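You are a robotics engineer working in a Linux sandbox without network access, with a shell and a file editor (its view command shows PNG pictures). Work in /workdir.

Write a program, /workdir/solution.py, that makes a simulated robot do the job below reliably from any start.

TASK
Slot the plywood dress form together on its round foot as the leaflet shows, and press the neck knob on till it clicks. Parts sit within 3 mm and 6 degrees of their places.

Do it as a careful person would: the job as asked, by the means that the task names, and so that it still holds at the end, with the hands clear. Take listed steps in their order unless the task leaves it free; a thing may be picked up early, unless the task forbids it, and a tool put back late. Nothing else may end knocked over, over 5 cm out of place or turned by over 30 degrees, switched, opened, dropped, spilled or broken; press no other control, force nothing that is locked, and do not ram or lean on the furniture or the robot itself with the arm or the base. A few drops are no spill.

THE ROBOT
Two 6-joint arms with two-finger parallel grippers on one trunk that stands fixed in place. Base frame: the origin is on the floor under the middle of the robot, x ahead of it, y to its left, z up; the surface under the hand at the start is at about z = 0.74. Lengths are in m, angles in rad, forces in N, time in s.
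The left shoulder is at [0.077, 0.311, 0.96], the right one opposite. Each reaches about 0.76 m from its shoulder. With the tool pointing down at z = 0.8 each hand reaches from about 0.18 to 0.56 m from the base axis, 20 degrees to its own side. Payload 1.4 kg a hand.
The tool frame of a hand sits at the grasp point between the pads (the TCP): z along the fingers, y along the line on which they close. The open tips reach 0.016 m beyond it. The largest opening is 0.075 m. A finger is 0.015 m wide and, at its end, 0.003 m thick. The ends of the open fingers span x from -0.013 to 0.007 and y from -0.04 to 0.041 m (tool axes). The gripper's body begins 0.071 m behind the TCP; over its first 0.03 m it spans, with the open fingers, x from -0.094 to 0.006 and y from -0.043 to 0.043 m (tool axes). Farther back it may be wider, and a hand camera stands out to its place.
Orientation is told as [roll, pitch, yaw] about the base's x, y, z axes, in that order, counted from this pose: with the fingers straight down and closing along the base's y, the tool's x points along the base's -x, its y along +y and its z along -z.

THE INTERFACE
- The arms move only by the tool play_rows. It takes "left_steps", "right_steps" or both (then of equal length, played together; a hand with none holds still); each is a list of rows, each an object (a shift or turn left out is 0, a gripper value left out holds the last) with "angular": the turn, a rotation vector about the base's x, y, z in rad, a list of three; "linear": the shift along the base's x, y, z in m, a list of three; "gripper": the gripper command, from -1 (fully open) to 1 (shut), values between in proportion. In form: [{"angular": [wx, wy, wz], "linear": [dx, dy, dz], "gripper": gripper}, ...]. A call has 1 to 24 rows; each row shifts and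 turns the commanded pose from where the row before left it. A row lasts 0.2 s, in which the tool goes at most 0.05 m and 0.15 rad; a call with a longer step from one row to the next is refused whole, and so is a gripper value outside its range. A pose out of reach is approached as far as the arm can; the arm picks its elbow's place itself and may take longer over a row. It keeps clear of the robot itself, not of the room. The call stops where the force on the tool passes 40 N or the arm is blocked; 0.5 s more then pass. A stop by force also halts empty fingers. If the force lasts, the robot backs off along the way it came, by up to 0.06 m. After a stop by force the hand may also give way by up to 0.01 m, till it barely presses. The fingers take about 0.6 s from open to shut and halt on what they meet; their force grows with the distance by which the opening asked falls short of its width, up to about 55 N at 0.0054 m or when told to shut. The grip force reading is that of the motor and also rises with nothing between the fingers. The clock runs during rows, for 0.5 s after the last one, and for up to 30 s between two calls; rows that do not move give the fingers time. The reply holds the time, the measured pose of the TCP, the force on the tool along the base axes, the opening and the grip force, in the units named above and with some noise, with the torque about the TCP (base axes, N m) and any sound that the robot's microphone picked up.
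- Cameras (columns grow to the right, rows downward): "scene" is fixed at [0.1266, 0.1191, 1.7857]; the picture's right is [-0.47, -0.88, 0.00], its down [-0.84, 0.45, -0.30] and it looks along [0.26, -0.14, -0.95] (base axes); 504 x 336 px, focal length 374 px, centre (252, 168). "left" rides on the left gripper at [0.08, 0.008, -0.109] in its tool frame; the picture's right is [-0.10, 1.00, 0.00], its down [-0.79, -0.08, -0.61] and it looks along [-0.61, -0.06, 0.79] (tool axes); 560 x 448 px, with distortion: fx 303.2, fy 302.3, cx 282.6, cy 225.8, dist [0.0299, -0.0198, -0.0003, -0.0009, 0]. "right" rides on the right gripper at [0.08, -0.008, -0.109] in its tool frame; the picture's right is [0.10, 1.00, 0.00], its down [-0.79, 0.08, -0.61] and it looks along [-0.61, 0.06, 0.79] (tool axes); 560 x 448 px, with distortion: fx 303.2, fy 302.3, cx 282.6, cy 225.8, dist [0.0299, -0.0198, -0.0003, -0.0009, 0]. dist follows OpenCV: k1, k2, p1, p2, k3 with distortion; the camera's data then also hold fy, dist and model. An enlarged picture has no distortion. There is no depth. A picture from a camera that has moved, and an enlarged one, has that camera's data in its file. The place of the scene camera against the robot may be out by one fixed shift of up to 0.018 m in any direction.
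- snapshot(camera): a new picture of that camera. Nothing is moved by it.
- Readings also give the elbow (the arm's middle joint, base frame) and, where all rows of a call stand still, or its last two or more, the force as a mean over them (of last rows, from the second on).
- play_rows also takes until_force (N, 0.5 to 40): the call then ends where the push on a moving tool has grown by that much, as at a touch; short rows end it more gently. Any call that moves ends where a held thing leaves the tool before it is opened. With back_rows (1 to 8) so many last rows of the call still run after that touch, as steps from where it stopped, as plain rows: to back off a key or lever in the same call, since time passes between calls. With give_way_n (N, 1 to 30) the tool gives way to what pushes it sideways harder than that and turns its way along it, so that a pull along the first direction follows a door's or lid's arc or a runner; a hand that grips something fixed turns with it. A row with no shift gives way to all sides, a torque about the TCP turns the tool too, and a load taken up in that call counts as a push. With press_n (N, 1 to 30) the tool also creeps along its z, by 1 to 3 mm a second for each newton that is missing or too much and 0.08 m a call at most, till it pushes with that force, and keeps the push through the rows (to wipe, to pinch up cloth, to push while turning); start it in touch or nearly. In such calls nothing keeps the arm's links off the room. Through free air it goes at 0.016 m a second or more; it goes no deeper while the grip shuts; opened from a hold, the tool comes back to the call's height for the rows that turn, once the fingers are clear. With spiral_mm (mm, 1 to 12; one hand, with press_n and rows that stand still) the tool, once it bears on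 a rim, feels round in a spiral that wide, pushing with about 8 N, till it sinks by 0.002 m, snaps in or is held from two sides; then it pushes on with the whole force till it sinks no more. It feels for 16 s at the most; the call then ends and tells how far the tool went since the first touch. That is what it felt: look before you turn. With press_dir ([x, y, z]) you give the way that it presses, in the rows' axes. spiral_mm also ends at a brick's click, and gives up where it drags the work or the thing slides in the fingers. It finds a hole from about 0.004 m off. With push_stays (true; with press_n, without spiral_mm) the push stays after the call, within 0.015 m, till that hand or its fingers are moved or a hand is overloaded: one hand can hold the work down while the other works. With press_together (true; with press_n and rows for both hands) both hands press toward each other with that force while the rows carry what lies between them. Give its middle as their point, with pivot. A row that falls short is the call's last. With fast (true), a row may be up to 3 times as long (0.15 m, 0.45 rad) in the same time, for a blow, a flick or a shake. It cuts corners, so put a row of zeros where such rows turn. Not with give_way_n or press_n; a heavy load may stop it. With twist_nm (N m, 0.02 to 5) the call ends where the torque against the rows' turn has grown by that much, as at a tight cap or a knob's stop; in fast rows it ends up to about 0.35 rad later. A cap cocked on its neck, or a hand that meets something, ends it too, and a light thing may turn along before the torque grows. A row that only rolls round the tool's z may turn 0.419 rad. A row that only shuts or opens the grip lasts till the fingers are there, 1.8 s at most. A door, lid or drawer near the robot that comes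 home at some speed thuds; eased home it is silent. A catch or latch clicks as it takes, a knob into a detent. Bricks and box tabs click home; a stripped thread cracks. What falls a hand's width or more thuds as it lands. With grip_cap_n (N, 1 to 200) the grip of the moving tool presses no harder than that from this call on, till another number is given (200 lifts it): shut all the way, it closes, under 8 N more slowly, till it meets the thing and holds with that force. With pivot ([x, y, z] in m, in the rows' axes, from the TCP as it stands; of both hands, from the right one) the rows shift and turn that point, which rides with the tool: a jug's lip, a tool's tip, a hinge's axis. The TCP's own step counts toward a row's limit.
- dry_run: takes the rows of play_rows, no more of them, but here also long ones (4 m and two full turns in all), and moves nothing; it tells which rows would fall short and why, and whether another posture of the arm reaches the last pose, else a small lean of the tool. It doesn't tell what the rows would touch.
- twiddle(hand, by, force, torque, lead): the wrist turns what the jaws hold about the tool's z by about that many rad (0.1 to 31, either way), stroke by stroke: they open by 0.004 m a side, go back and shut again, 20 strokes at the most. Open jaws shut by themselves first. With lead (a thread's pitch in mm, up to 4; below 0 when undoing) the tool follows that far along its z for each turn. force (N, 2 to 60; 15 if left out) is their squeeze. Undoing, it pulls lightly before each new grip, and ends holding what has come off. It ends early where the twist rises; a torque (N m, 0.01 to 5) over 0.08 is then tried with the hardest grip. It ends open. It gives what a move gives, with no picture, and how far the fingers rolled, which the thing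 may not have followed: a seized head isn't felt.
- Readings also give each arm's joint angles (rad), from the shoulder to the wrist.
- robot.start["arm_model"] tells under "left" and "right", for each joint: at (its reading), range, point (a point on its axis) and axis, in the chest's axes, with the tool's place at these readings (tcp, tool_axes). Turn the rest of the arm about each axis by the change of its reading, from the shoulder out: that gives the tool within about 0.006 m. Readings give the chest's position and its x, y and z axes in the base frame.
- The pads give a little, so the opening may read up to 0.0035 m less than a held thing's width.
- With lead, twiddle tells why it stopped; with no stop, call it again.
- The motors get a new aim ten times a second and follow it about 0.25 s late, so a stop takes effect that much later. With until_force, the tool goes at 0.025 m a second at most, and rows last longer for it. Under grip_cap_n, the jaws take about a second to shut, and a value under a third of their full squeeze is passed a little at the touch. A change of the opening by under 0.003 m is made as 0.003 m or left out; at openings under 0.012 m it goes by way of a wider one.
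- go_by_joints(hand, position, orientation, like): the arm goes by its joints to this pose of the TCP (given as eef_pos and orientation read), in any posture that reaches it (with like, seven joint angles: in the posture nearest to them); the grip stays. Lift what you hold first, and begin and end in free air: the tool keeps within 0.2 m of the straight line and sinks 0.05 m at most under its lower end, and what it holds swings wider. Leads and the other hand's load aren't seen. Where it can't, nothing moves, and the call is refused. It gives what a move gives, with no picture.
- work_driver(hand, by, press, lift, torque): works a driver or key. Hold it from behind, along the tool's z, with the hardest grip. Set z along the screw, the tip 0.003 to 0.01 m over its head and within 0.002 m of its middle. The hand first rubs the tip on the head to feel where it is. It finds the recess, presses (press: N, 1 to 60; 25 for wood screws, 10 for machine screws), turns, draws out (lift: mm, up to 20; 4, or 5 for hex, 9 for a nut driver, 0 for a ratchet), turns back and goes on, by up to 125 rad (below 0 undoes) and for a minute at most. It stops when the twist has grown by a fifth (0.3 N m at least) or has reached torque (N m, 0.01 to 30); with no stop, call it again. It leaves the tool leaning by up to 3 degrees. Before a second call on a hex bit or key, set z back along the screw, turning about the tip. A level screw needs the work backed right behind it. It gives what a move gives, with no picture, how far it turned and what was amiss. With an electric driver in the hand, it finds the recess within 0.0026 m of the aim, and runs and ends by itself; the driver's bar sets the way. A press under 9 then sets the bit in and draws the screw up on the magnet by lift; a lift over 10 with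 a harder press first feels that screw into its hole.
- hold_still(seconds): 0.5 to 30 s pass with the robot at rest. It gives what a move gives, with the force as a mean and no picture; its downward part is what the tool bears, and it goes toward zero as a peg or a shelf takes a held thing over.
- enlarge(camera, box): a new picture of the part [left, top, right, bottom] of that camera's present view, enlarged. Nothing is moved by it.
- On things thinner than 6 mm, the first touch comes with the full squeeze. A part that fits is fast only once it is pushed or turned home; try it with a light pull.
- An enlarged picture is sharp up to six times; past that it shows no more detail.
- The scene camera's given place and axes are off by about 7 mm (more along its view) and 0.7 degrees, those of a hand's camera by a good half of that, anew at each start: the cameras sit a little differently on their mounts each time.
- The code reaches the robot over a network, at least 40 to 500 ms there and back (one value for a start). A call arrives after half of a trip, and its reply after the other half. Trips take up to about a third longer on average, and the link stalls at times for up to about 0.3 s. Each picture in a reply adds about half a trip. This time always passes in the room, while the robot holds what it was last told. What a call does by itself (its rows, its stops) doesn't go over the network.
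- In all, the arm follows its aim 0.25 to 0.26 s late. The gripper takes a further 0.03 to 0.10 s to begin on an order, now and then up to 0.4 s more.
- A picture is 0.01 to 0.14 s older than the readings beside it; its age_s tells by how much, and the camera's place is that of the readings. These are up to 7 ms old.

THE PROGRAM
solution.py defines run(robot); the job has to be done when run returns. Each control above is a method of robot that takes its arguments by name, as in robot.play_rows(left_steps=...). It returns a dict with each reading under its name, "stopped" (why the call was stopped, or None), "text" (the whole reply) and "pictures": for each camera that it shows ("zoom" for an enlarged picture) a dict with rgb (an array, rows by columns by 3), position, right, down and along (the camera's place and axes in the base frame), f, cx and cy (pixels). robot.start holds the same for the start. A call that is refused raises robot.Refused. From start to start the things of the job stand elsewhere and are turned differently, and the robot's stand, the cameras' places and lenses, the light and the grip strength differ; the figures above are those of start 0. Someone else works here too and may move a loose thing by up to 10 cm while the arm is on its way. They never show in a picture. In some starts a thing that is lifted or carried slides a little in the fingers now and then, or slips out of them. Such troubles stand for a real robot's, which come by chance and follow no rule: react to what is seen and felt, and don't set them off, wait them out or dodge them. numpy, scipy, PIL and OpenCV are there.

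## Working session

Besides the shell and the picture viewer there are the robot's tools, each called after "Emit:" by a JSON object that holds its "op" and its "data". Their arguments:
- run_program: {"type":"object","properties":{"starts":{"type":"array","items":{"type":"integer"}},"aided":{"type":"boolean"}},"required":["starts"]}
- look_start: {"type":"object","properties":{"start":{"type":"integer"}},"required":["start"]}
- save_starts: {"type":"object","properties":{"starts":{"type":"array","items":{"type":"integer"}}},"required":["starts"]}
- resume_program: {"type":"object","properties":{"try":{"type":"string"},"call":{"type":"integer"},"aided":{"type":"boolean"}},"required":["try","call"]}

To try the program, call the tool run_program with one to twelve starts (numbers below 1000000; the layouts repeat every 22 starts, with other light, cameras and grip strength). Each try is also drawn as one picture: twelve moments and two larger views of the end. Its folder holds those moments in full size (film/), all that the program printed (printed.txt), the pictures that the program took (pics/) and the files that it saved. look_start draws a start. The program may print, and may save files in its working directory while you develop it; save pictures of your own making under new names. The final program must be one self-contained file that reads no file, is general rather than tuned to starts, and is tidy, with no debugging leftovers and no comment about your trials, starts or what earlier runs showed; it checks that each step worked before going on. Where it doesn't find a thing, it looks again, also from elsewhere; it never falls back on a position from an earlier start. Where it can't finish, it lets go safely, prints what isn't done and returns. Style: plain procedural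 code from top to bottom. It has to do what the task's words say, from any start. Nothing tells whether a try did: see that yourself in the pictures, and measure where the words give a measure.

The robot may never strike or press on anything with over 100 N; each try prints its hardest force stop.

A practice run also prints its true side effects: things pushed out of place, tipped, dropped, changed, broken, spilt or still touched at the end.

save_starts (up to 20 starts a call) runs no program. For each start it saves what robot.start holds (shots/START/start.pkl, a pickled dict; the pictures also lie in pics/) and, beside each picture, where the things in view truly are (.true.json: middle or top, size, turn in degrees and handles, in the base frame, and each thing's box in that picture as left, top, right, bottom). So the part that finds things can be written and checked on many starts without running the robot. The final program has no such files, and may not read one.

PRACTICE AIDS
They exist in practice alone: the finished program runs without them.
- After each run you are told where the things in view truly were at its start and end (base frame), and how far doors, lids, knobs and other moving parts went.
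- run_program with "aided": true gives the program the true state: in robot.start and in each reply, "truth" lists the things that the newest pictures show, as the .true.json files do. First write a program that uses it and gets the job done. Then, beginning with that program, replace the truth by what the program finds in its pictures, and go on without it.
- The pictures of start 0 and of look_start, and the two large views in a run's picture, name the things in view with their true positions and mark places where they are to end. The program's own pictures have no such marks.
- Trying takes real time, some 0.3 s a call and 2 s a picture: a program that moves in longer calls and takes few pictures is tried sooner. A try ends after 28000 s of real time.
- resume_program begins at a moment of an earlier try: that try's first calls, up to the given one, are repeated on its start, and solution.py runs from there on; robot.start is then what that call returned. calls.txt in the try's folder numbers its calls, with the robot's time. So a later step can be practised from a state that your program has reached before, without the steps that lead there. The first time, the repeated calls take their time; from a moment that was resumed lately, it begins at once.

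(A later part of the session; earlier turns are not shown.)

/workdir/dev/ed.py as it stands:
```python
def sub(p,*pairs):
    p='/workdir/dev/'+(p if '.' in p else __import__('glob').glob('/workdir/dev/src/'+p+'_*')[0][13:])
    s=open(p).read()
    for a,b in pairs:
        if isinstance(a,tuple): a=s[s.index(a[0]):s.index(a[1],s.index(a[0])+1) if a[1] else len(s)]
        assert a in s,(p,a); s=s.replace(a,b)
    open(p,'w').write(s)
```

Emit:
{"op": "run_program", "data": {"starts": [94003,94007,94008,94010,94011,94012,94013,94016,94017,94018,94019,94001], "aided": true}}

```text
start 94003: the program ran to its end; ended at 274 s after 177 calls; force stops 0; side effects: df skirt b is still touched; picture: runs/059_start94003/film.png
truly, at the start (base frame, m): weighted round foot middle [0.586, 0.057, 0.751], turned 4.0 degrees; short skirt panel middle [0.446, 0.296, 0.799], turned -90.0 degrees; tall skirt panel middle [0.601, 0.295, 0.811], turned -90.0 degrees; wide bodice panel middle [0.526, 0.345, 0.792], turned -90.0 degrees; narrow bodice panel middle [0.525, 0.244, 0.78], turned -90.0 degrees; large hoop middle [0.61, -0.215, 0.758], turned -90.0 degrees; middle hoop middle [0.47, -0.267, 0.758], turned -90.0 degrees; small hoop middle [0.5, -0.14, 0.758], turned -90.0 degrees; neck knob middle [0.386, -0.134, 0.757], turned 8.0 degrees; dress hoop board middle [0.54, -0.205, 0.748], turned -90.0 degrees; dress panel board middle [0.506, 0.295, 0.75], turned -90.0 degrees
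truly, at the end (base frame, m): weighted round foot middle [0.587, 0.055, 0.751], turned 18.0 degrees; short skirt panel middle [0.586, 0.056, 0.801], turned -72.0 degrees; tall skirt panel middle [0.586, 0.055, 0.814], turned -162.0 degrees; wide bodice panel middle [0.525, 0.345, 0.792], turned -90.0 degrees; narrow bodice panel middle [0.525, 0.244, 0.78], turned -90.0 degrees; large hoop middle [0.61, -0.215, 0.758], turned -90.0 degrees; middle hoop middle [0.47, -0.267, 0.758], turned -90.0 degrees; small hoop middle [0.5, -0.14, 0.758], turned -90.0 degrees; dress form leaflet middle [0.798, 0.15, 0.873], turned -93.0 degrees; dress hoop board middle [0.54, -0.205, 0.748], turned -90.0 degrees; dress panel board middle [0.505, 0.295, 0.75], turned -90.0 degrees; cardboard base middle [0.562, -0.449, 0.745], turned 102.0 degrees
[v35 c109] SAY turned 16
views 69 calls 177 real 232 sim 273.2

start 94007: the program ran to its end; ended at 183 s after 122 calls; force stops 0; side effects: df skirt b is still touched; picture: runs/059_start94007/film.png
truly, at the start (base frame, m): weighted round foot middle [0.498, 0.056, 0.751], turned 1.0 degrees; short skirt panel middle [0.47, 0.281, 0.799], turned -93.0 degrees; tall skirt panel middle [0.625, 0.272, 0.811], turned -93.0 degrees; wide bodice panel middle [0.553, 0.327, 0.792], turned -93.0 degrees; narrow bodice panel middle [0.547, 0.225, 0.78], turned -93.0 degrees; large hoop middle [0.6, -0.214, 0.758], turned -91.0 degrees; middle hoop middle [0.459, -0.264, 0.758], turned -91.0 degrees; small hoop middle [0.491, -0.137, 0.758], turned -91.0 degrees; neck knob middle [0.564, -0.043, 0.753], turned 168.0 degrees; cardboard base middle [0.507, -0.444, 0.745], turned 97.0 degrees; dress panel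 board middle [0.53, 0.278, 0.75], turned -93.0 degrees; dress hoop board middle [0.53, -0.203, 0.748], turned -91.0 degrees
truly, at the end (base frame, m): weighted round foot middle [0.498, 0.056, 0.751], turned 1.0 degrees; short skirt panel middle [0.498, 0.056, 0.801], turned -89.0 degrees; tall skirt panel middle [0.498, 0.056, 0.813], turned -179.0 degrees; wide bodice panel middle [0.553, 0.326, 0.792], turned -93.0 degrees; narrow bodice panel middle [0.547, 0.225, 0.78], turned -94.0 degrees; large hoop middle [0.6, -0.214, 0.758], turned -91.0 degrees; middle hoop middle [0.459, -0.264, 0.758], turned -91.0 degrees; small hoop middle [0.491, -0.137, 0.758], turned -91.0 degrees; neck knob middle [0.564, -0.043, 0.753], turned 168.0 degrees; dress panel board middle [0.53, 0.278, 0.75], turned -93.0 degrees; dress hoop board middle [0.53, -0.203, 0.748], turned -91.0 degrees; dress form leaflet middle [0.804, 0.034, 0.873], turned -90.0 degrees
views 45 calls 122 real 197 sim 182.0

start 94008: the program ran to its end; ended at 179 s after 125 calls; force stops 0; side effects: df skirt b is still touched; picture: runs/059_start94008/film.png
truly, at the start (base frame, m): weighted round foot middle [0.538, 0.026, 0.751], turned -83.0 degrees; short skirt panel middle [0.438, 0.265, 0.799], turned -81.0 degrees; tall skirt panel middle [0.591, 0.29, 0.811], turned -81.0 degrees; wide bodice panel middle [0.508, 0.327, 0.792], turned -81.0 degrees; narrow bodice panel middle [0.525, 0.227, 0.78], turned -81.0 degrees; large hoop middle [0.618, -0.216, 0.758], turned -91.0 degrees; middle hoop middle [0.478, -0.267, 0.758], turned -91.0 degrees; small hoop middle [0.509, -0.14, 0.758], turned -91.0 degrees; neck knob middle [0.465, -0.198, 0.761],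 turned -95.0 degrees; cardboard base middle [0.496, -0.439, 0.745], turned 89.0 degrees; dress panel board middle [0.497, 0.275, 0.75], turned -81.0 degrees; dress hoop board middle [0.548, -0.206, 0.748], turned -91.0 degrees
truly, at the end (base frame, m): weighted round foot middle [0.538, 0.026, 0.751], turned -83.0 degrees; short skirt panel middle [0.537, 0.026, 0.801], turned -83.0 degrees; tall skirt panel middle [0.537, 0.026, 0.814], turned -173.0 degrees; wide bodice panel middle [0.508, 0.327, 0.792], turned -80.0 degrees; narrow bodice panel middle [0.525, 0.227, 0.78], turned -80.0 degrees; large hoop middle [0.618, -0.216, 0.758], turned -91.0 degrees; middle hoop middle [0.478, -0.267, 0.758], turned -91.0 degrees; small hoop middle [0.509, -0.14, 0.758], turned -91.0 degrees; neck knob middle [0.465, -0.198, 0.761], turned -95.0 degrees; dress hoop board middle [0.548, -0.206, 0.748], turned -91.0 degrees; dress form leaflet middle [0.812, 0.025, 0.873], turned -91.0 degrees; dress panel board middle [0.496, 0.275, 0.75], turned -80.0 degrees; cardboard base middle [0.496, -0.439, 0.745], turned 89.0 degrees
views 48 calls 125 real 191 sim 177.9

start 94010: the program ran to its end; ended at 223 s after 156 calls; force stops 0; side effects: df skirt b is still touched; picture: runs/059_start94010/film.png
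truly, at the start (base frame, m): weighted round foot middle [0.578, 0.062, 0.751], turned 7.0 degrees; short skirt panel middle [0.442, 0.299, 0.799], turned -84.0 degrees; tall skirt panel middle [0.596, 0.316, 0.811], turned -84.0 degrees; wide bodice panel middle [0.516, 0.358, 0.792], turned -84.0 degrees; narrow bodice panel middle [0.527, 0.257, 0.78], turned -84.0 degrees; large hoop middle [0.61, -0.165, 0.758], turned -90.0 degrees; middle hoop middle [0.47, -0.217, 0.758], turned -90.0 degrees; small hoop middle [0.5, -0.09, 0.758], turned -90.0 degrees; neck knob middle [0.551, -0.274, 0.761], turned 84.0 degrees; dress hoop board middle [0.54, -0.155, 0.748], turned -90.0 degrees; dress panel board middle [0.502, 0.306, 0.75], turned -84.0 degrees; cardboard base middle [0.575, -0.397, 0.745], turned 71.0 degrees
truly, at the end (base frame, m): weighted round foot middle [0.579, 0.06, 0.751], turned 16.0 degrees; short skirt panel middle [0.579, 0.061, 0.801], turned -74.0 degrees; tall skirt panel middle [0.578, 0.061, 0.813], turned -164.0 degrees; wide bodice panel middle [0.516, 0.358, 0.792], turned -84.0 degrees; narrow bodice panel middle [0.527, 0.257, 0.78], turned -84.0 degrees; large hoop middle [0.61, -0.165, 0.758], turned -90.0 degrees; middle hoop middle [0.47, -0.217, 0.758], turned -90.0 degrees; small hoop middle [0.5, -0.09, 0.758], turned -90.0 degrees; neck knob middle [0.551, -0.274, 0.761], turned 84.0 degrees; dress hoop board middle [0.54, -0.155, 0.748], turned -90.0 degrees; dress form leaflet middle [0.794, 0.008, 0.873], turned -89.0 degrees; dress panel board middle [0.502, 0.306, 0.75], turned -84.0 degrees; cardboard base middle [0.575, -0.397, 0.745], turned 71.0 degrees
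[v27 c86] SAY turned 12
views 59 calls 156 real 219 sim 222.7

start 94011: the program ran to its end; ended at 219 s after 156 calls; force stops 0; side effects: df skirt b is still touched; picture: runs/059_start94011/film.png
truly, at the start (base frame, m): weighted round foot middle [0.565, -0.014, 0.751], turned -140.0 degrees; short skirt panel middle [0.467, 0.247, 0.799], turned -91.0 degrees; tall skirt panel middle [0.622, 0.243, 0.811], turned -91.0 degrees; wide bodice panel middle [0.548, 0.295, 0.792], turned -91.0 degrees; narrow bodice panel middle [0.546, 0.193, 0.78], turned -91.0 degrees; large hoop middle [0.61, -0.265, 0.758], turned -90.0 degrees; middle hoop middle [0.47, -0.317, 0.758], turned -90.0 degrees; small hoop middle [0.5, -0.19, 0.758], turned -90.0 degrees; neck knob middle [0.566, -0.375, 0.761], turned -32.0 degrees; cardboard base middle [0.522, -0.496, 0.745], turned 78.0 degrees; dress panel board middle [0.527, 0.245, 0.75], turned -91.0 degrees; dress hoop board middle [0.54, -0.255, 0.748], turned -90.0 degrees
truly, at the end (base frame, m): weighted round foot middle [0.568, -0.015, 0.751], turned -166.0 degrees; short skirt panel middle [0.568, -0.016, 0.801], turned -166.0 degrees; tall skirt panel middle [0.568, -0.015, 0.813], turned -77.0 degrees; wide bodice panel middle [0.548, 0.295, 0.792], turned -91.0 degrees; narrow bodice panel middle [0.546, 0.193, 0.78], turned -91.0 degrees; large hoop middle [0.61, -0.265, 0.758], turned -90.0 degrees; middle hoop middle [0.47, -0.317, 0.758], turned -90.0 degrees; small hoop middle [0.5, -0.19, 0.758], turned -90.0 degrees; neck knob middle [0.566, -0.375, 0.761], turned -32.0 degrees; dress hoop board middle [0.54, -0.255, 0.748], turned -90.0 degrees; dress form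 leaflet middle [0.802, -0.051, 0.873], turned -91.0 degrees; dress panel board middle [0.527, 0.245, 0.75], turned -91.0 degrees; cardboard base middle [0.522, -0.496, 0.745], turned 78.0 degrees
[v28 c91] SAY turned -28
views 60 calls 156 real 222 sim 218.5

start 94012: the program ran to its end; ended at 218 s after 132 calls; force stops 0; side effects: df skirt b is still touched; picture: runs/059_start94012/film.png
truly, at the start (base frame, m): weighted round foot middle [0.461, 0.086, 0.751], turned 167.0 degrees; short skirt panel middle [0.456, 0.322, 0.799], turned -89.0 degrees; tall skirt panel middle [0.611, 0.323, 0.811], turned -89.0 degrees; wide bodice panel middle [0.536, 0.373, 0.792], turned -89.0 degrees; narrow bodice panel middle [0.537, 0.271, 0.78], turned -89.0 degrees; large hoop middle [0.61, -0.165, 0.758], turned -90.0 degrees; middle hoop middle [0.47, -0.217, 0.758], turned -90.0 degrees; small hoop middle [0.5, -0.09, 0.758], turned -90.0 degrees; neck knob middle [0.441, 0.007, 0.753], turned 156.0 degrees; cardboard base middle [0.516, -0.401, 0.745], turned 75.0 degrees; dress panel board middle [0.516, 0.322, 0.75], turned -89.0 degrees; dress hoop board middle [0.54, -0.155, 0.748], turned -90.0 degrees
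truly, at the end (base frame, m): weighted round foot middle [0.461, 0.086, 0.751], turned 177.0 degrees; short skirt panel middle [0.461, 0.086, 0.801], turned -93.0 degrees; tall skirt panel middle [0.461, 0.087, 0.813], turned 177.0 degrees; wide bodice panel middle [0.536, 0.373, 0.792], turned -89.0 degrees; narrow bodice panel middle [0.537, 0.271, 0.78], turned -90.0 degrees; large hoop middle [0.61, -0.165, 0.758], turned -90.0 degrees; middle hoop middle [0.47, -0.217, 0.758], turned -90.0 degrees; small hoop middle [0.5, -0.09, 0.758], turned -90.0 degrees; neck knob middle [0.441, 0.007, 0.753], turned 156.0 degrees; dress panel board middle [0.516, 0.322, 0.75], turned -89.0 degrees; dress hoop board middle [0.54, -0.155, 0.748], turned -90.0 degrees; dress form leaflet middle [0.801, 0.077, 0.873], turned -91.0 degrees
[v29 c90] SAY turned 12
views 51 calls 132 real 202 sim 216.4

start 94013: the program ran to its end; ended at 196 s after 132 calls; force stops 0; side effects: df skirt b is still touched; picture: runs/059_start94013/film.png
truly, at the start (base frame, m): weighted round foot middle [0.487, 0.07, 0.751], turned 27.0 degrees; short skirt panel middle [0.449, 0.313, 0.799], turned -73.0 degrees; tall skirt panel middle [0.597, 0.358, 0.811], turned -73.0 degrees; wide bodice panel middle [0.511, 0.384, 0.792], turned -73.0 degrees; narrow bodice panel middle [0.54, 0.287, 0.78], turned -73.0 degrees; large hoop middle [0.622, -0.167, 0.758], turned -90.0 degrees; middle hoop middle [0.482, -0.219, 0.758], turned -90.0 degrees; small hoop middle [0.512, -0.092, 0.758], turned -90.0 degrees; neck knob middle [0.363, -0.184, 0.753], turned 105.0 degrees; cardboard base middle [0.539, -0.407, 0.745], turned 100.0 degrees; dress panel board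 middle [0.506, 0.331, 0.75], turned -73.0 degrees; dress hoop board middle [0.552, -0.157, 0.748], turned -90.0 degrees
truly, at the end (base frame, m): weighted round foot middle [0.487, 0.07, 0.751], turned 27.0 degrees; short skirt panel middle [0.487, 0.069, 0.801], turned -153.0 degrees; tall skirt panel middle [0.487, 0.069, 0.814], turned -63.0 degrees; wide bodice panel middle [0.511, 0.384, 0.792], turned -73.0 degrees; narrow bodice panel middle [0.54, 0.287, 0.78], turned -73.0 degrees; large hoop middle [0.622, -0.167, 0.758], turned -90.0 degrees; middle hoop middle [0.482, -0.219, 0.758], turned -90.0 degrees; neck knob middle [0.363, -0.184, 0.753], turned 105.0 degrees; dress hoop board middle [0.552, -0.157, 0.748], turned -90.0 degrees; dress panel board middle [0.506, 0.331, 0.75], turned -73.0 degrees; dress form leaflet middle [0.813, 0.059, 0.873], turned -89.0 degrees; cardboard base middle [0.539, -0.407, 0.745], turned 100.0 degrees
views 48 calls 132 real 195 sim 195.4

start 94016: the program ran to its end; ended at 286 s after 157 calls; force stops 0; side effects: df skirt b is still touched; picture: runs/059_start94016/film.png
truly, at the start (base frame, m): weighted round foot middle [0.531, 0.041, 0.751], turned -117.0 degrees; short skirt panel middle [0.469, 0.301, 0.799], turned -100.0 degrees; tall skirt panel middle [0.622, 0.273, 0.811], turned -100.0 degrees; wide bodice panel middle [0.557, 0.336, 0.792], turned -100.0 degrees; narrow bodice panel middle [0.539, 0.236, 0.78], turned -100.0 degrees; large hoop middle [0.605, -0.212, 0.758], turned -89.0 degrees; middle hoop middle [0.466, -0.266, 0.758], turned -89.0 degrees; small hoop middle [0.494, -0.139, 0.758], turned -89.0 degrees; neck knob middle [0.362, -0.289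, 0.753], turned -15.0 degrees; dress panel board middle [0.528, 0.29, 0.75], turned -100.0 degrees; cardboard base middle [0.622, -0.46, 0.745], turned 95.0 degrees; dress hoop board middle [0.535, -0.203, 0.748], turned -89.0 degrees
truly, at the end (base frame, m): weighted round foot middle [0.534, 0.041, 0.751], turned -70.0 degrees; short skirt panel middle [0.533, 0.041, 0.801], turned -70.0 degrees; tall skirt panel middle [0.533, 0.041, 0.813], turned -160.0 degrees; wide bodice panel middle [0.557, 0.336, 0.792], turned -100.0 degrees; narrow bodice panel middle [0.539, 0.236, 0.78], turned -100.0 degrees; large hoop middle [0.605, -0.212, 0.758], turned -89.0 degrees; middle hoop middle [0.466, -0.266, 0.758], turned -89.0 degrees; small hoop middle [0.494, -0.139, 0.758], turned -89.0 degrees; dress hoop board middle [0.535, -0.203, 0.748], turned -89.0 degrees; dress form leaflet middle [0.809, 0.071, 0.873], turned -92.0 degrees; dress panel board middle [0.528, 0.29, 0.75], turned -100.0 degrees
[v35 c104] SAY turned 48
views 61 calls 157 real 229 sim 284.2

start 94017: the program ran to its end; ended at 182 s after 128 calls; force stops 0; side effects: df skirt b is still touched; picture: runs/059_start94017/film.png
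truly, at the start (base frame, m): weighted round foot middle [0.47, 0.026, 0.751], turned 142.0 degrees; short skirt panel middle [0.454, 0.255, 0.799], turned -91.0 degrees; tall skirt panel middle [0.609, 0.252, 0.811], turned -91.0 degrees; wide bodice panel middle [0.535, 0.304, 0.792], turned -91.0 degrees; narrow bodice panel middle [0.533, 0.202, 0.78], turned -91.0 degrees; large hoop middle [0.61, -0.215, 0.758], turned -90.0 degrees; middle hoop middle [0.47, -0.267, 0.758], turned -90.0 degrees; small hoop middle [0.5, -0.14, 0.758], turned -90.0 degrees; neck knob middle [0.588, -0.327, 0.761], turned -84.0 degrees; dress panel board middle [0.514, 0.254, 0.75], turned -91.0 degrees; cardboard base middle [0.584, -0.457, 0.745], turned 74.0 degrees
truly, at the end (base frame, m): weighted round foot middle [0.472, 0.025, 0.751], turned 120.0 degrees; short skirt panel middle [0.472, 0.025, 0.801], turned -150.0 degrees; tall skirt panel middle [0.472, 0.025, 0.813], turned -60.0 degrees; wide bodice panel middle [0.535, 0.304, 0.792], turned -91.0 degrees; narrow bodice panel middle [0.533, 0.202, 0.78], turned -91.0 degrees; large hoop middle [0.61, -0.215, 0.758], turned -90.0 degrees; middle hoop middle [0.47, -0.267, 0.758], turned -90.0 degrees; small hoop middle [0.5, -0.14, 0.758], turned -90.0 degrees; dress hoop board middle [0.54, -0.205, 0.748], turned -90.0 degrees; dress panel board middle [0.514, 0.254, 0.75], turned -91.0 degrees; dress form leaflet middle [0.797, -0.057, 0.873], turned -89.0 degrees; cardboard base middle [0.584, -0.457, 0.745], turned 74.0 degrees
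[v25 c83] SAY turned -24
views 45 calls 128 real 182 sim 181.6

start 94018: the program ran to its end; ended at 187 s after 130 calls; force stops 0; side effects: df skirt b is still touched; picture: runs/059_start94018/film.png
truly, at the start (base frame, m): weighted round foot middle [0.541, 0.037, 0.751], turned -66.0 degrees; short skirt panel middle [0.489, 0.301, 0.799], turned -92.0 degrees; tall skirt panel middle [0.644, 0.296, 0.811], turned -92.0 degrees; wide bodice panel middle [0.571, 0.348, 0.792], turned -92.0 degrees; narrow bodice panel middle [0.567, 0.247, 0.78], turned -92.0 degrees; large hoop middle [0.61, -0.215, 0.758], turned -90.0 degrees; middle hoop middle [0.47, -0.267, 0.758], turned -90.0 degrees; small hoop middle [0.5, -0.14, 0.758], turned -90.0 degrees; neck knob middle [0.413, -0.135, 0.761], turned 79.0 degrees; dress hoop board middle [0.54, -0.205, 0.748], turned -90.0 degrees; cardboard base middle [0.48, -0.423, 0.745], turned 89.0 degrees; dress panel board middle [0.549, 0.299, 0.75], turned -92.0 degrees
truly, at the end (base frame, m): weighted round foot middle [0.541, 0.037, 0.751], turned -66.0 degrees; short skirt panel middle [0.541, 0.038, 0.801], turned -156.0 degrees; tall skirt panel middle [0.541, 0.038, 0.813], turned -66.0 degrees; wide bodice panel middle [0.57, 0.348, 0.792], turned -92.0 degrees; narrow bodice panel middle [0.567, 0.247, 0.78], turned -92.0 degrees; large hoop middle [0.61, -0.215, 0.758], turned -90.0 degrees; middle hoop middle [0.47, -0.267, 0.758], turned -90.0 degrees; small hoop middle [0.5, -0.14, 0.758], turned -90.0 degrees; neck knob middle [0.413, -0.135, 0.761], turned 79.0 degrees; dress hoop board middle [0.54, -0.205, 0.748], turned -90.0 degrees; dress panel board middle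 [0.549, 0.299, 0.75], turned -92.0 degrees; dress form leaflet middle [0.817, -0.062, 0.873], turned -90.0 degrees; cardboard base middle [0.48, -0.423, 0.745], turned 89.0 degrees
views 48 calls 130 real 184 sim 185.8

start 94019: the program ran to its end; ended at 254 s after 138 calls; force stops 0; side effects: df skirt b is still touched; picture: runs/059_start94019/film.png
truly, at the start (base frame, m): weighted round foot middle [0.498, 0.033, 0.751], turned -30.0 degrees; short skirt panel middle [0.474, 0.296, 0.799], turned -95.0 degrees; tall skirt panel middle [0.629, 0.283, 0.811], turned -95.0 degrees; wide bodice panel middle [0.558, 0.339, 0.792], turned -95.0 degrees; narrow bodice panel middle [0.55, 0.238, 0.78], turned -95.0 degrees; large hoop middle [0.61, -0.215, 0.758], turned -90.0 degrees; middle hoop middle [0.47, -0.267, 0.758], turned -90.0 degrees; small hoop middle [0.5, -0.14, 0.758], turned -90.0 degrees; neck knob middle [0.327, -0.118, 0.753], turned -85.0 degrees; dress hoop board middle [0.54, -0.205, 0.748], turned -90.0 degrees; dress panel board middle [0.534, 0.291, 0.75], turned -95.0 degrees
truly, at the end (base frame, m): weighted round foot middle [0.498, 0.029, 0.751], turned -4.0 degrees; short skirt panel middle [0.498, 0.029, 0.801], turned -94.0 degrees; tall skirt panel middle [0.498, 0.029, 0.813], turned 176.0 degrees; wide bodice panel middle [0.558, 0.339, 0.792], turned -95.0 degrees; narrow bodice panel middle [0.55, 0.238, 0.78], turned -95.0 degrees; large hoop middle [0.61, -0.215, 0.758], turned -90.0 degrees; middle hoop middle [0.47, -0.267, 0.758], turned -90.0 degrees; small hoop middle [0.5, -0.14, 0.758], turned -90.0 degrees; neck knob middle [0.327, -0.118, 0.753], turned -85.0 degrees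; dress hoop board middle [0.54, -0.205, 0.748], turned -90.0 degrees; dress panel board middle [0.534, 0.291, 0.75], turned -95.0 degrees; dress form leaflet middle [0.81, 0.025, 0.873], turned -90.0 degrees
[v29 c97] SAY turned 28
views 49 calls 138 real 211 sim 252.6

start 94001: the program ran to its end; ended at 212 s after 145 calls; force stops 0; side effects: df skirt b is still touched; picture: runs/059_start94001/film.png
truly, at the start (base frame, m): weighted round foot middle [0.522, 0.036, 0.751], turned -94.0 degrees; short skirt panel middle [0.471, 0.279, 0.799], turned -91.0 degrees; tall skirt panel middle [0.626, 0.277, 0.811], turned -91.0 degrees; wide bodice panel middle [0.552, 0.328, 0.792], turned -91.0 degrees; narrow bodice panel middle [0.55, 0.226, 0.78], turned -91.0 degrees; large hoop middle [0.61, -0.215, 0.758], turned -90.0 degrees; middle hoop middle [0.47, -0.267, 0.758], turned -90.0 degrees; small hoop middle [0.5, -0.14, 0.758], turned -90.0 degrees; neck knob middle [0.52, -0.081, 0.761], turned -91.0 degrees; dress hoop board middle [0.54, -0.205, 0.748], turned -90.0 degrees; dress panel board middle [0.531, 0.278, 0.75], turned -91.0 degrees
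truly, at the end (base frame, m): weighted round foot middle [0.523, 0.034, 0.751], turned -84.0 degrees; short skirt panel middle [0.523, 0.034, 0.801], turned -84.0 degrees; tall skirt panel middle [0.523, 0.034, 0.815], turned -174.0 degrees; wide bodice panel middle [0.551, 0.328, 0.792], turned -91.0 degrees; narrow bodice panel middle [0.55, 0.226, 0.78], turned -91.0 degrees; large hoop middle [0.61, -0.215, 0.758], turned -90.0 degrees; middle hoop middle [0.47, -0.267, 0.758], turned -90.0 degrees; small hoop middle [0.5, -0.14, 0.758], turned -90.0 degrees; neck knob middle [0.52, -0.081, 0.761], turned -91.0 degrees; dress hoop board middle [0.54, -0.205, 0.748], turned -90.0 degrees; dress form leaflet middle [0.794, 0.032, 0.873], turned -91.0 degrees; dress panel board middle [0.531, 0.278, 0.75], turned -91.0 degrees
[v27 c95] SAY turned 12
views 51 calls 145 real 204 sim 211.1
```

```bash
cd /workdir/dev; cat src_056/*.py > ../solution.py; b=$(ls ../runs | tail -1 | cut -c1-3); echo batch $b; python3 cyc.py $b | cut -c1-170; sync
```

```text
batch 059
059_start94001
   0.0012 55 v 31 ok 116/6 106/3 107/2 85/1 85/1 62/2 60/2 40/3 14/2 2/4
059_start94003
   0.0012 55 v 39 ok 116/7 107/3 107/2 105/7 86/6 82/3 66/2 60/2 41/3 36/2 36/2 15/1 15/1 3/3 0/4
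059_start94007
   0.0012 45 v 27 ok 118/3 106/1 84/2 86/2 62/2 61/2 40/3 16/4 -0/4
059_start94008
   0.0012 55 v 24 ok 118/4 108/1 106/2 106/3 85/2 63/1 42/4 33/2 21/3 16/4 16/4 1/5
059_start94010
   0.0012 59 v 31 ok 118/4 109/2 105/1 86/3 88/4 84/2 64/5 59/3 40/5 16/4 11/16 13/4 7/5 0/6
059_start94011
   0.0012 64 v 32 ok 120/2 112/2 105/2 89/2 86/3 86/3 60/2 38/3 16/4 10/14 12/6 16/1 10/11 -0/12
059_start94012
   0.0012 45 v 33 ok 119/3 107/2 86/1 86/1 65/3 59/1 39/3 15/2 0/3
059_start94013
   0.0012 44 v 32 ok 118/4 105/1 86/1 65/4 59/2 39/3 17/3 1/5
059_start94016
   0.0012 45 v 39 ok 119/4 106/2 81/5 87/2 64/4 36/3 19/4 13/2 13/2 4/5 0/6
059_start94017
   0.0012 54 v 29 ok 117/4 107/1 85/1 60/1 42/3 37/2 16/2 0/2
059_start94018
   0.0012 54 v 32 ok 118/6 105/2 83/3 62/3 61/1 38/2 18/3 -0/4
059_start94019
   0.0012 54 v 33 ok 120/4 107/2 84/2 66/3 60/2 40/4 13/2 0/2
0.0012 n 12 with tab jam 2 tab jams 2 high 0 failed 0
```

```bash
cd /workdir/dev; ls; diff -r src src_056; cat build.sh
```

```text
NOW.md
ba.py
base.py
build.sh
c1.py
cal0.pkl
cal5.pkl
cal8.pkl
core.py
cyc.py
ed.py
est0.py
f1.py
f2.py
f3.py
f4.py
g1.py
g2.py
g3.py
geo.py
h1.py
h2.py
h3.py
h4.py
h5.py
h6.py
hooks.py
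hue.py
k0.py
k1.py
k2.py
k3.py
kin.py
kinlib.py
lead.py
lg.sh
mont.py
o0.txt
o1.py
o5.txt
o8.txt
off.py
ov0.py
p5.pkl
rect0.py
replay.py
shapes0.py
show.py
src
src_019
src_026
src_033
src_035
src_036
src_043
src_046
src_050
src_054
src_056
t1.py
t10.py
t15.py
t16.py
t17.py
t18.py
t19.py
t2.py
t20.py
t3.py
t4.py
t5.py
t6.py
t7.py
t8.py
t9.py
yaws.py
diff -r src/h_grips.py src_056/h_grips.py
25d24
< SHORT_OF = 0.0012
diff -r src/i_handling.py src_056/i_handling.py
111,112d110
<         if name == 'tall skirt' and stops[level] < 20:
<             goal = shifted(goal, -SHORT_OF * goal[:3, 2] * [1, 1, 0])
#!/bin/bash
# build.sh [test file | final]
cd /workdir/dev
cat src/*.py > core.py
if [ "$1" = final ]; then cp core.py ../solution.py; else cat core.py hooks.py $1 > ../solution.py; fi
python3 -c "import ast;ast.parse(open('/workdir/solution.py').read())"
```

```bash
cd /workdir/dev; sed -n 1,45p src/h_grips.py; sed -n 85,160p src/i_handling.py
```

```text
# ---------------------------------------------------------------- seats and grips

# In the leaflet's order: what each part sits on, how high and turned how far, and the heights above
# that seat at which it is lined up anew because another pair of edges is about to meet.
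SEATS = {
    'short skirt': ('foot', -12, 0, (16, 6, 0)),
    'tall skirt': ('short skirt', 0, 90, (106, 85, 61, 38, 16, 0)),
    'large hoop': ('tall skirt', 28, 0, (103, 28, 9, 0)),
    'middle hoop': ('tall skirt', 54, 0, (77, 26, 9, 0)),
    'small hoop': ('tall skirt', 78, 0, (53, 24, 9, 0)),
    'wide bodice': ('tall skirt', 102, 90, (28, 16, 0)),
    'narrow bodice': ('wide bodice', 24, 90, (68, 44, 28, 0)),
    'knob': ('wide bodice', 76, 0, (16, 2)),
}
# The point between the pads as its distance from the part's axis and its height, and the width there.
HOLDS = {'short skirt': (0, 68, 58), 'tall skirt': (0, 117, 26), 'wide bodice': (0, 86.5, 16),
         'narrow bodice': (0, 63, 16), 'large hoop': (47.8, 3, 12), 'middle hoop': (36.8, 3, 12),
         'small hoop': (0, 3, 64), 'knob': (0, 11, 26)}
# The heights from which on a panel's edges run parallel, with a margin: there it is held when it lies flat.
LEDGES = {'short skirt': 78.7, 'tall skirt': 110, 'wide bodice': 78.7, 'narrow bodice': 54}
# Further heights and widths at which a panel can be taken out of an awkward place.
SPARE_HOLDS = {'short skirt': ((3, 44), (89, 38)), 'tall skirt': ((3, 44), (66, 58)),
               'wide bodice': ((8, 25), (51, 43)), 'narrow bodice': ((5, 27), (48, 24))}
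HOVER = 0.010
SHORT_OF = 0.0012
PITCHES = range(-100, 101, 5)


def symmetry(name):
    """The least turn about its own axis that leaves a part as good as it was."""
    return 180 if name in PANELS else 90 if name == 'foot' else 0.01


def variants(name, T):
    step = max(symmetry(name), 10)
    return [T @ pose(turn(Z, angle)) for angle in np.arange(0, 360, step)]


def nearest_variant(name, T, near):
    """The pose T turned about its axis, as far as the part's symmetry allows, toward another."""
    R = T[:3, :3].T @ near[:3, :3]
    angle = np.degrees(np.arctan2(R[1, 0] - R[0, 1], R[0, 0] + R[1, 1]))
    return T @ pose(turn(Z, angle - wrapped(angle, symmetry(name))))


    top = hover_of(name)
    travel(world, hand, tool_for(world, hand, name, shifted(seat, Z * top)))
    heading = heading_of(where(world, hand)[:3, 1]) - 90
    elevation = (25, 40, 15)[round(10 * whim(world)) % 3]
    face_spot(world, other_hand(hand), seat[:3, 3] + Z * (top / 2 + 0.02), 0.27, elevation,
              [heading + 60 * HANDS[hand], heading + 120 * HANDS[hand]], top)


def lower(world, hand, name):
    """Lower a part into its seat stop by stop; push on where it rubs, draw back and line it up anew where it jams.

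    Where the part beneath clings to it and has come up with it, it is not lifted any further.
    """
    base, stops, level, goes, jams = SEATS[name][0], SEATS[name][3], 0, 0, 0
    for _ in range(40):
        if not watch(world, hand, name):
            raise Setback(f'the {name} is not to be seen over the {base}')
        seat, height, aside, angle = misfit(world, name)
        arrived = not level or height < stops[level] + 2.5
        if arrived and level == len(stops) - 1:
            return
        goes += arrived
        lined_up = (level or goes > 1) and aside < 0.8 and angle < 0.8 or goes > (1 if level else 4)
        if arrived and lined_up:
            level, goes = level + 1, 0
        goal = tool_for(world, hand, name, seat @ pose(place=Z * (stops[level] - (level == len(stops) - 1)) * MM))
        if name == 'tall skirt' and stops[level] < 20:
            goal = shifted(goal, -SHORT_OF * goal[:3, 2] * [1, 1, 0])
        if arrived and not lined_up:
            if lag(world, hand) > 8:
                slacken(world, hand)
            lift = 0 if base in SEATS and misfit(world, base)[1] > 2 else 0.01
            settle(world, hand, goal, 1 if level else 0.6, relative(world, hand, name)[0][:3, 3], lift)
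        elif arrived or lag(world, hand) < 12:
            nudge(world, hand, goal, 0.005, 50)
        elif jams < 3:
            level, goes, jams = level - 1, 0, jams + 1
            slacken(world, hand)
            rise(world, hand, max(stops[level] - height, 5) * MM)
        else:
            break
    raise Setback(f'the {name} would not go into its seat')


def let_go(world, hand, name, parent, lift):
    if lag(world, hand) > 5:
        slacken(world, hand)
    attach(world, name, parent)
    set_fingers(world, hand, (world['width'] + (5 if HOLDS[name][0] else 14)) * MM)
    world['P'] += unrest(world, name)
    rise(world, hand, lift)


def ways_to_lay(world, hand, name, spot):
    """For each heading, the flattest pose in which a hand can easily put its part on a spot, and the tool's pose.

    A panel that is held by its faces is let lean, so that it falls flat.
    """
    G, around = relative(world, hand, name)[0], surroundings(world, hand)
    balls, lean = gripper_balls(open_for(world['width'])), turn(X, 25 if world['width'] < 5 else 0)
    for heading in range(-120, 121, 20):
        turned = [tool_axes(heading, pitch) @ lean @ G[:3, :3] for pitch in range(-45, 50, 3)]
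        for axes in sorted((R for R in turned if askew(name, R) < 75), key=lambda R: askew(name, R)):
            T = lying(name, axes, spot)
            tool = off_the_floor(name, T, inverse(G), balls)
            mark = ease(world, hand, around, balls, tool, 0.04)
            if mark > 0.6:
                yield mark, T, tool
                break


def set_down(world, hand, name):
    """Lay a part on a free spot, turned so that a new grip can bring it to its seat."""
    built, options = built_up_to(world, name), []
    seating = ways_to_seat(built, name, seats_for(built, name), PITCHES[1::2])
    for spot in free_spots(world, hand, radius_of(name))[:16:2]:
```

```bash
cd /workdir/dev; export PYTHONPATH=$PYTHONPATH:/workdir/dev; python3 - <<'E'
from ed import sub
sub('h',("SHORT_OF = 0.0012\n","# The tall skirt's tab is aimed this much short of its slot, since a push slides the slanted hand forward.\nSHORT_OF = 0.0012\n"))
E
awk 'length>120' src/*.py; ./build.sh final; rm -rf src_060; cp -r src src_060; sync; wc ../solution.py; grep -n "SHORT_OF" ../solution.py; grep -n -i "trial\|start \|batch\|debug\|open(" ../solution.py | head -20; python3 -m pyflakes ../solution.py 2>&1 | head
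```

```text
 2084 13267 99167 ../solution.py
1403:SHORT_OF = 0.0012
1710:            goal = shifted(goal, -SHORT_OF * goal[:3, 2] * [1, 1, 0])
492:        world['x'] = start + gain @ (to_twist(inverse(T) @ seen) + D @ (world['x'] - start))
1808:    start = middle(world, name)
python3.13: No module named pyflakes
```

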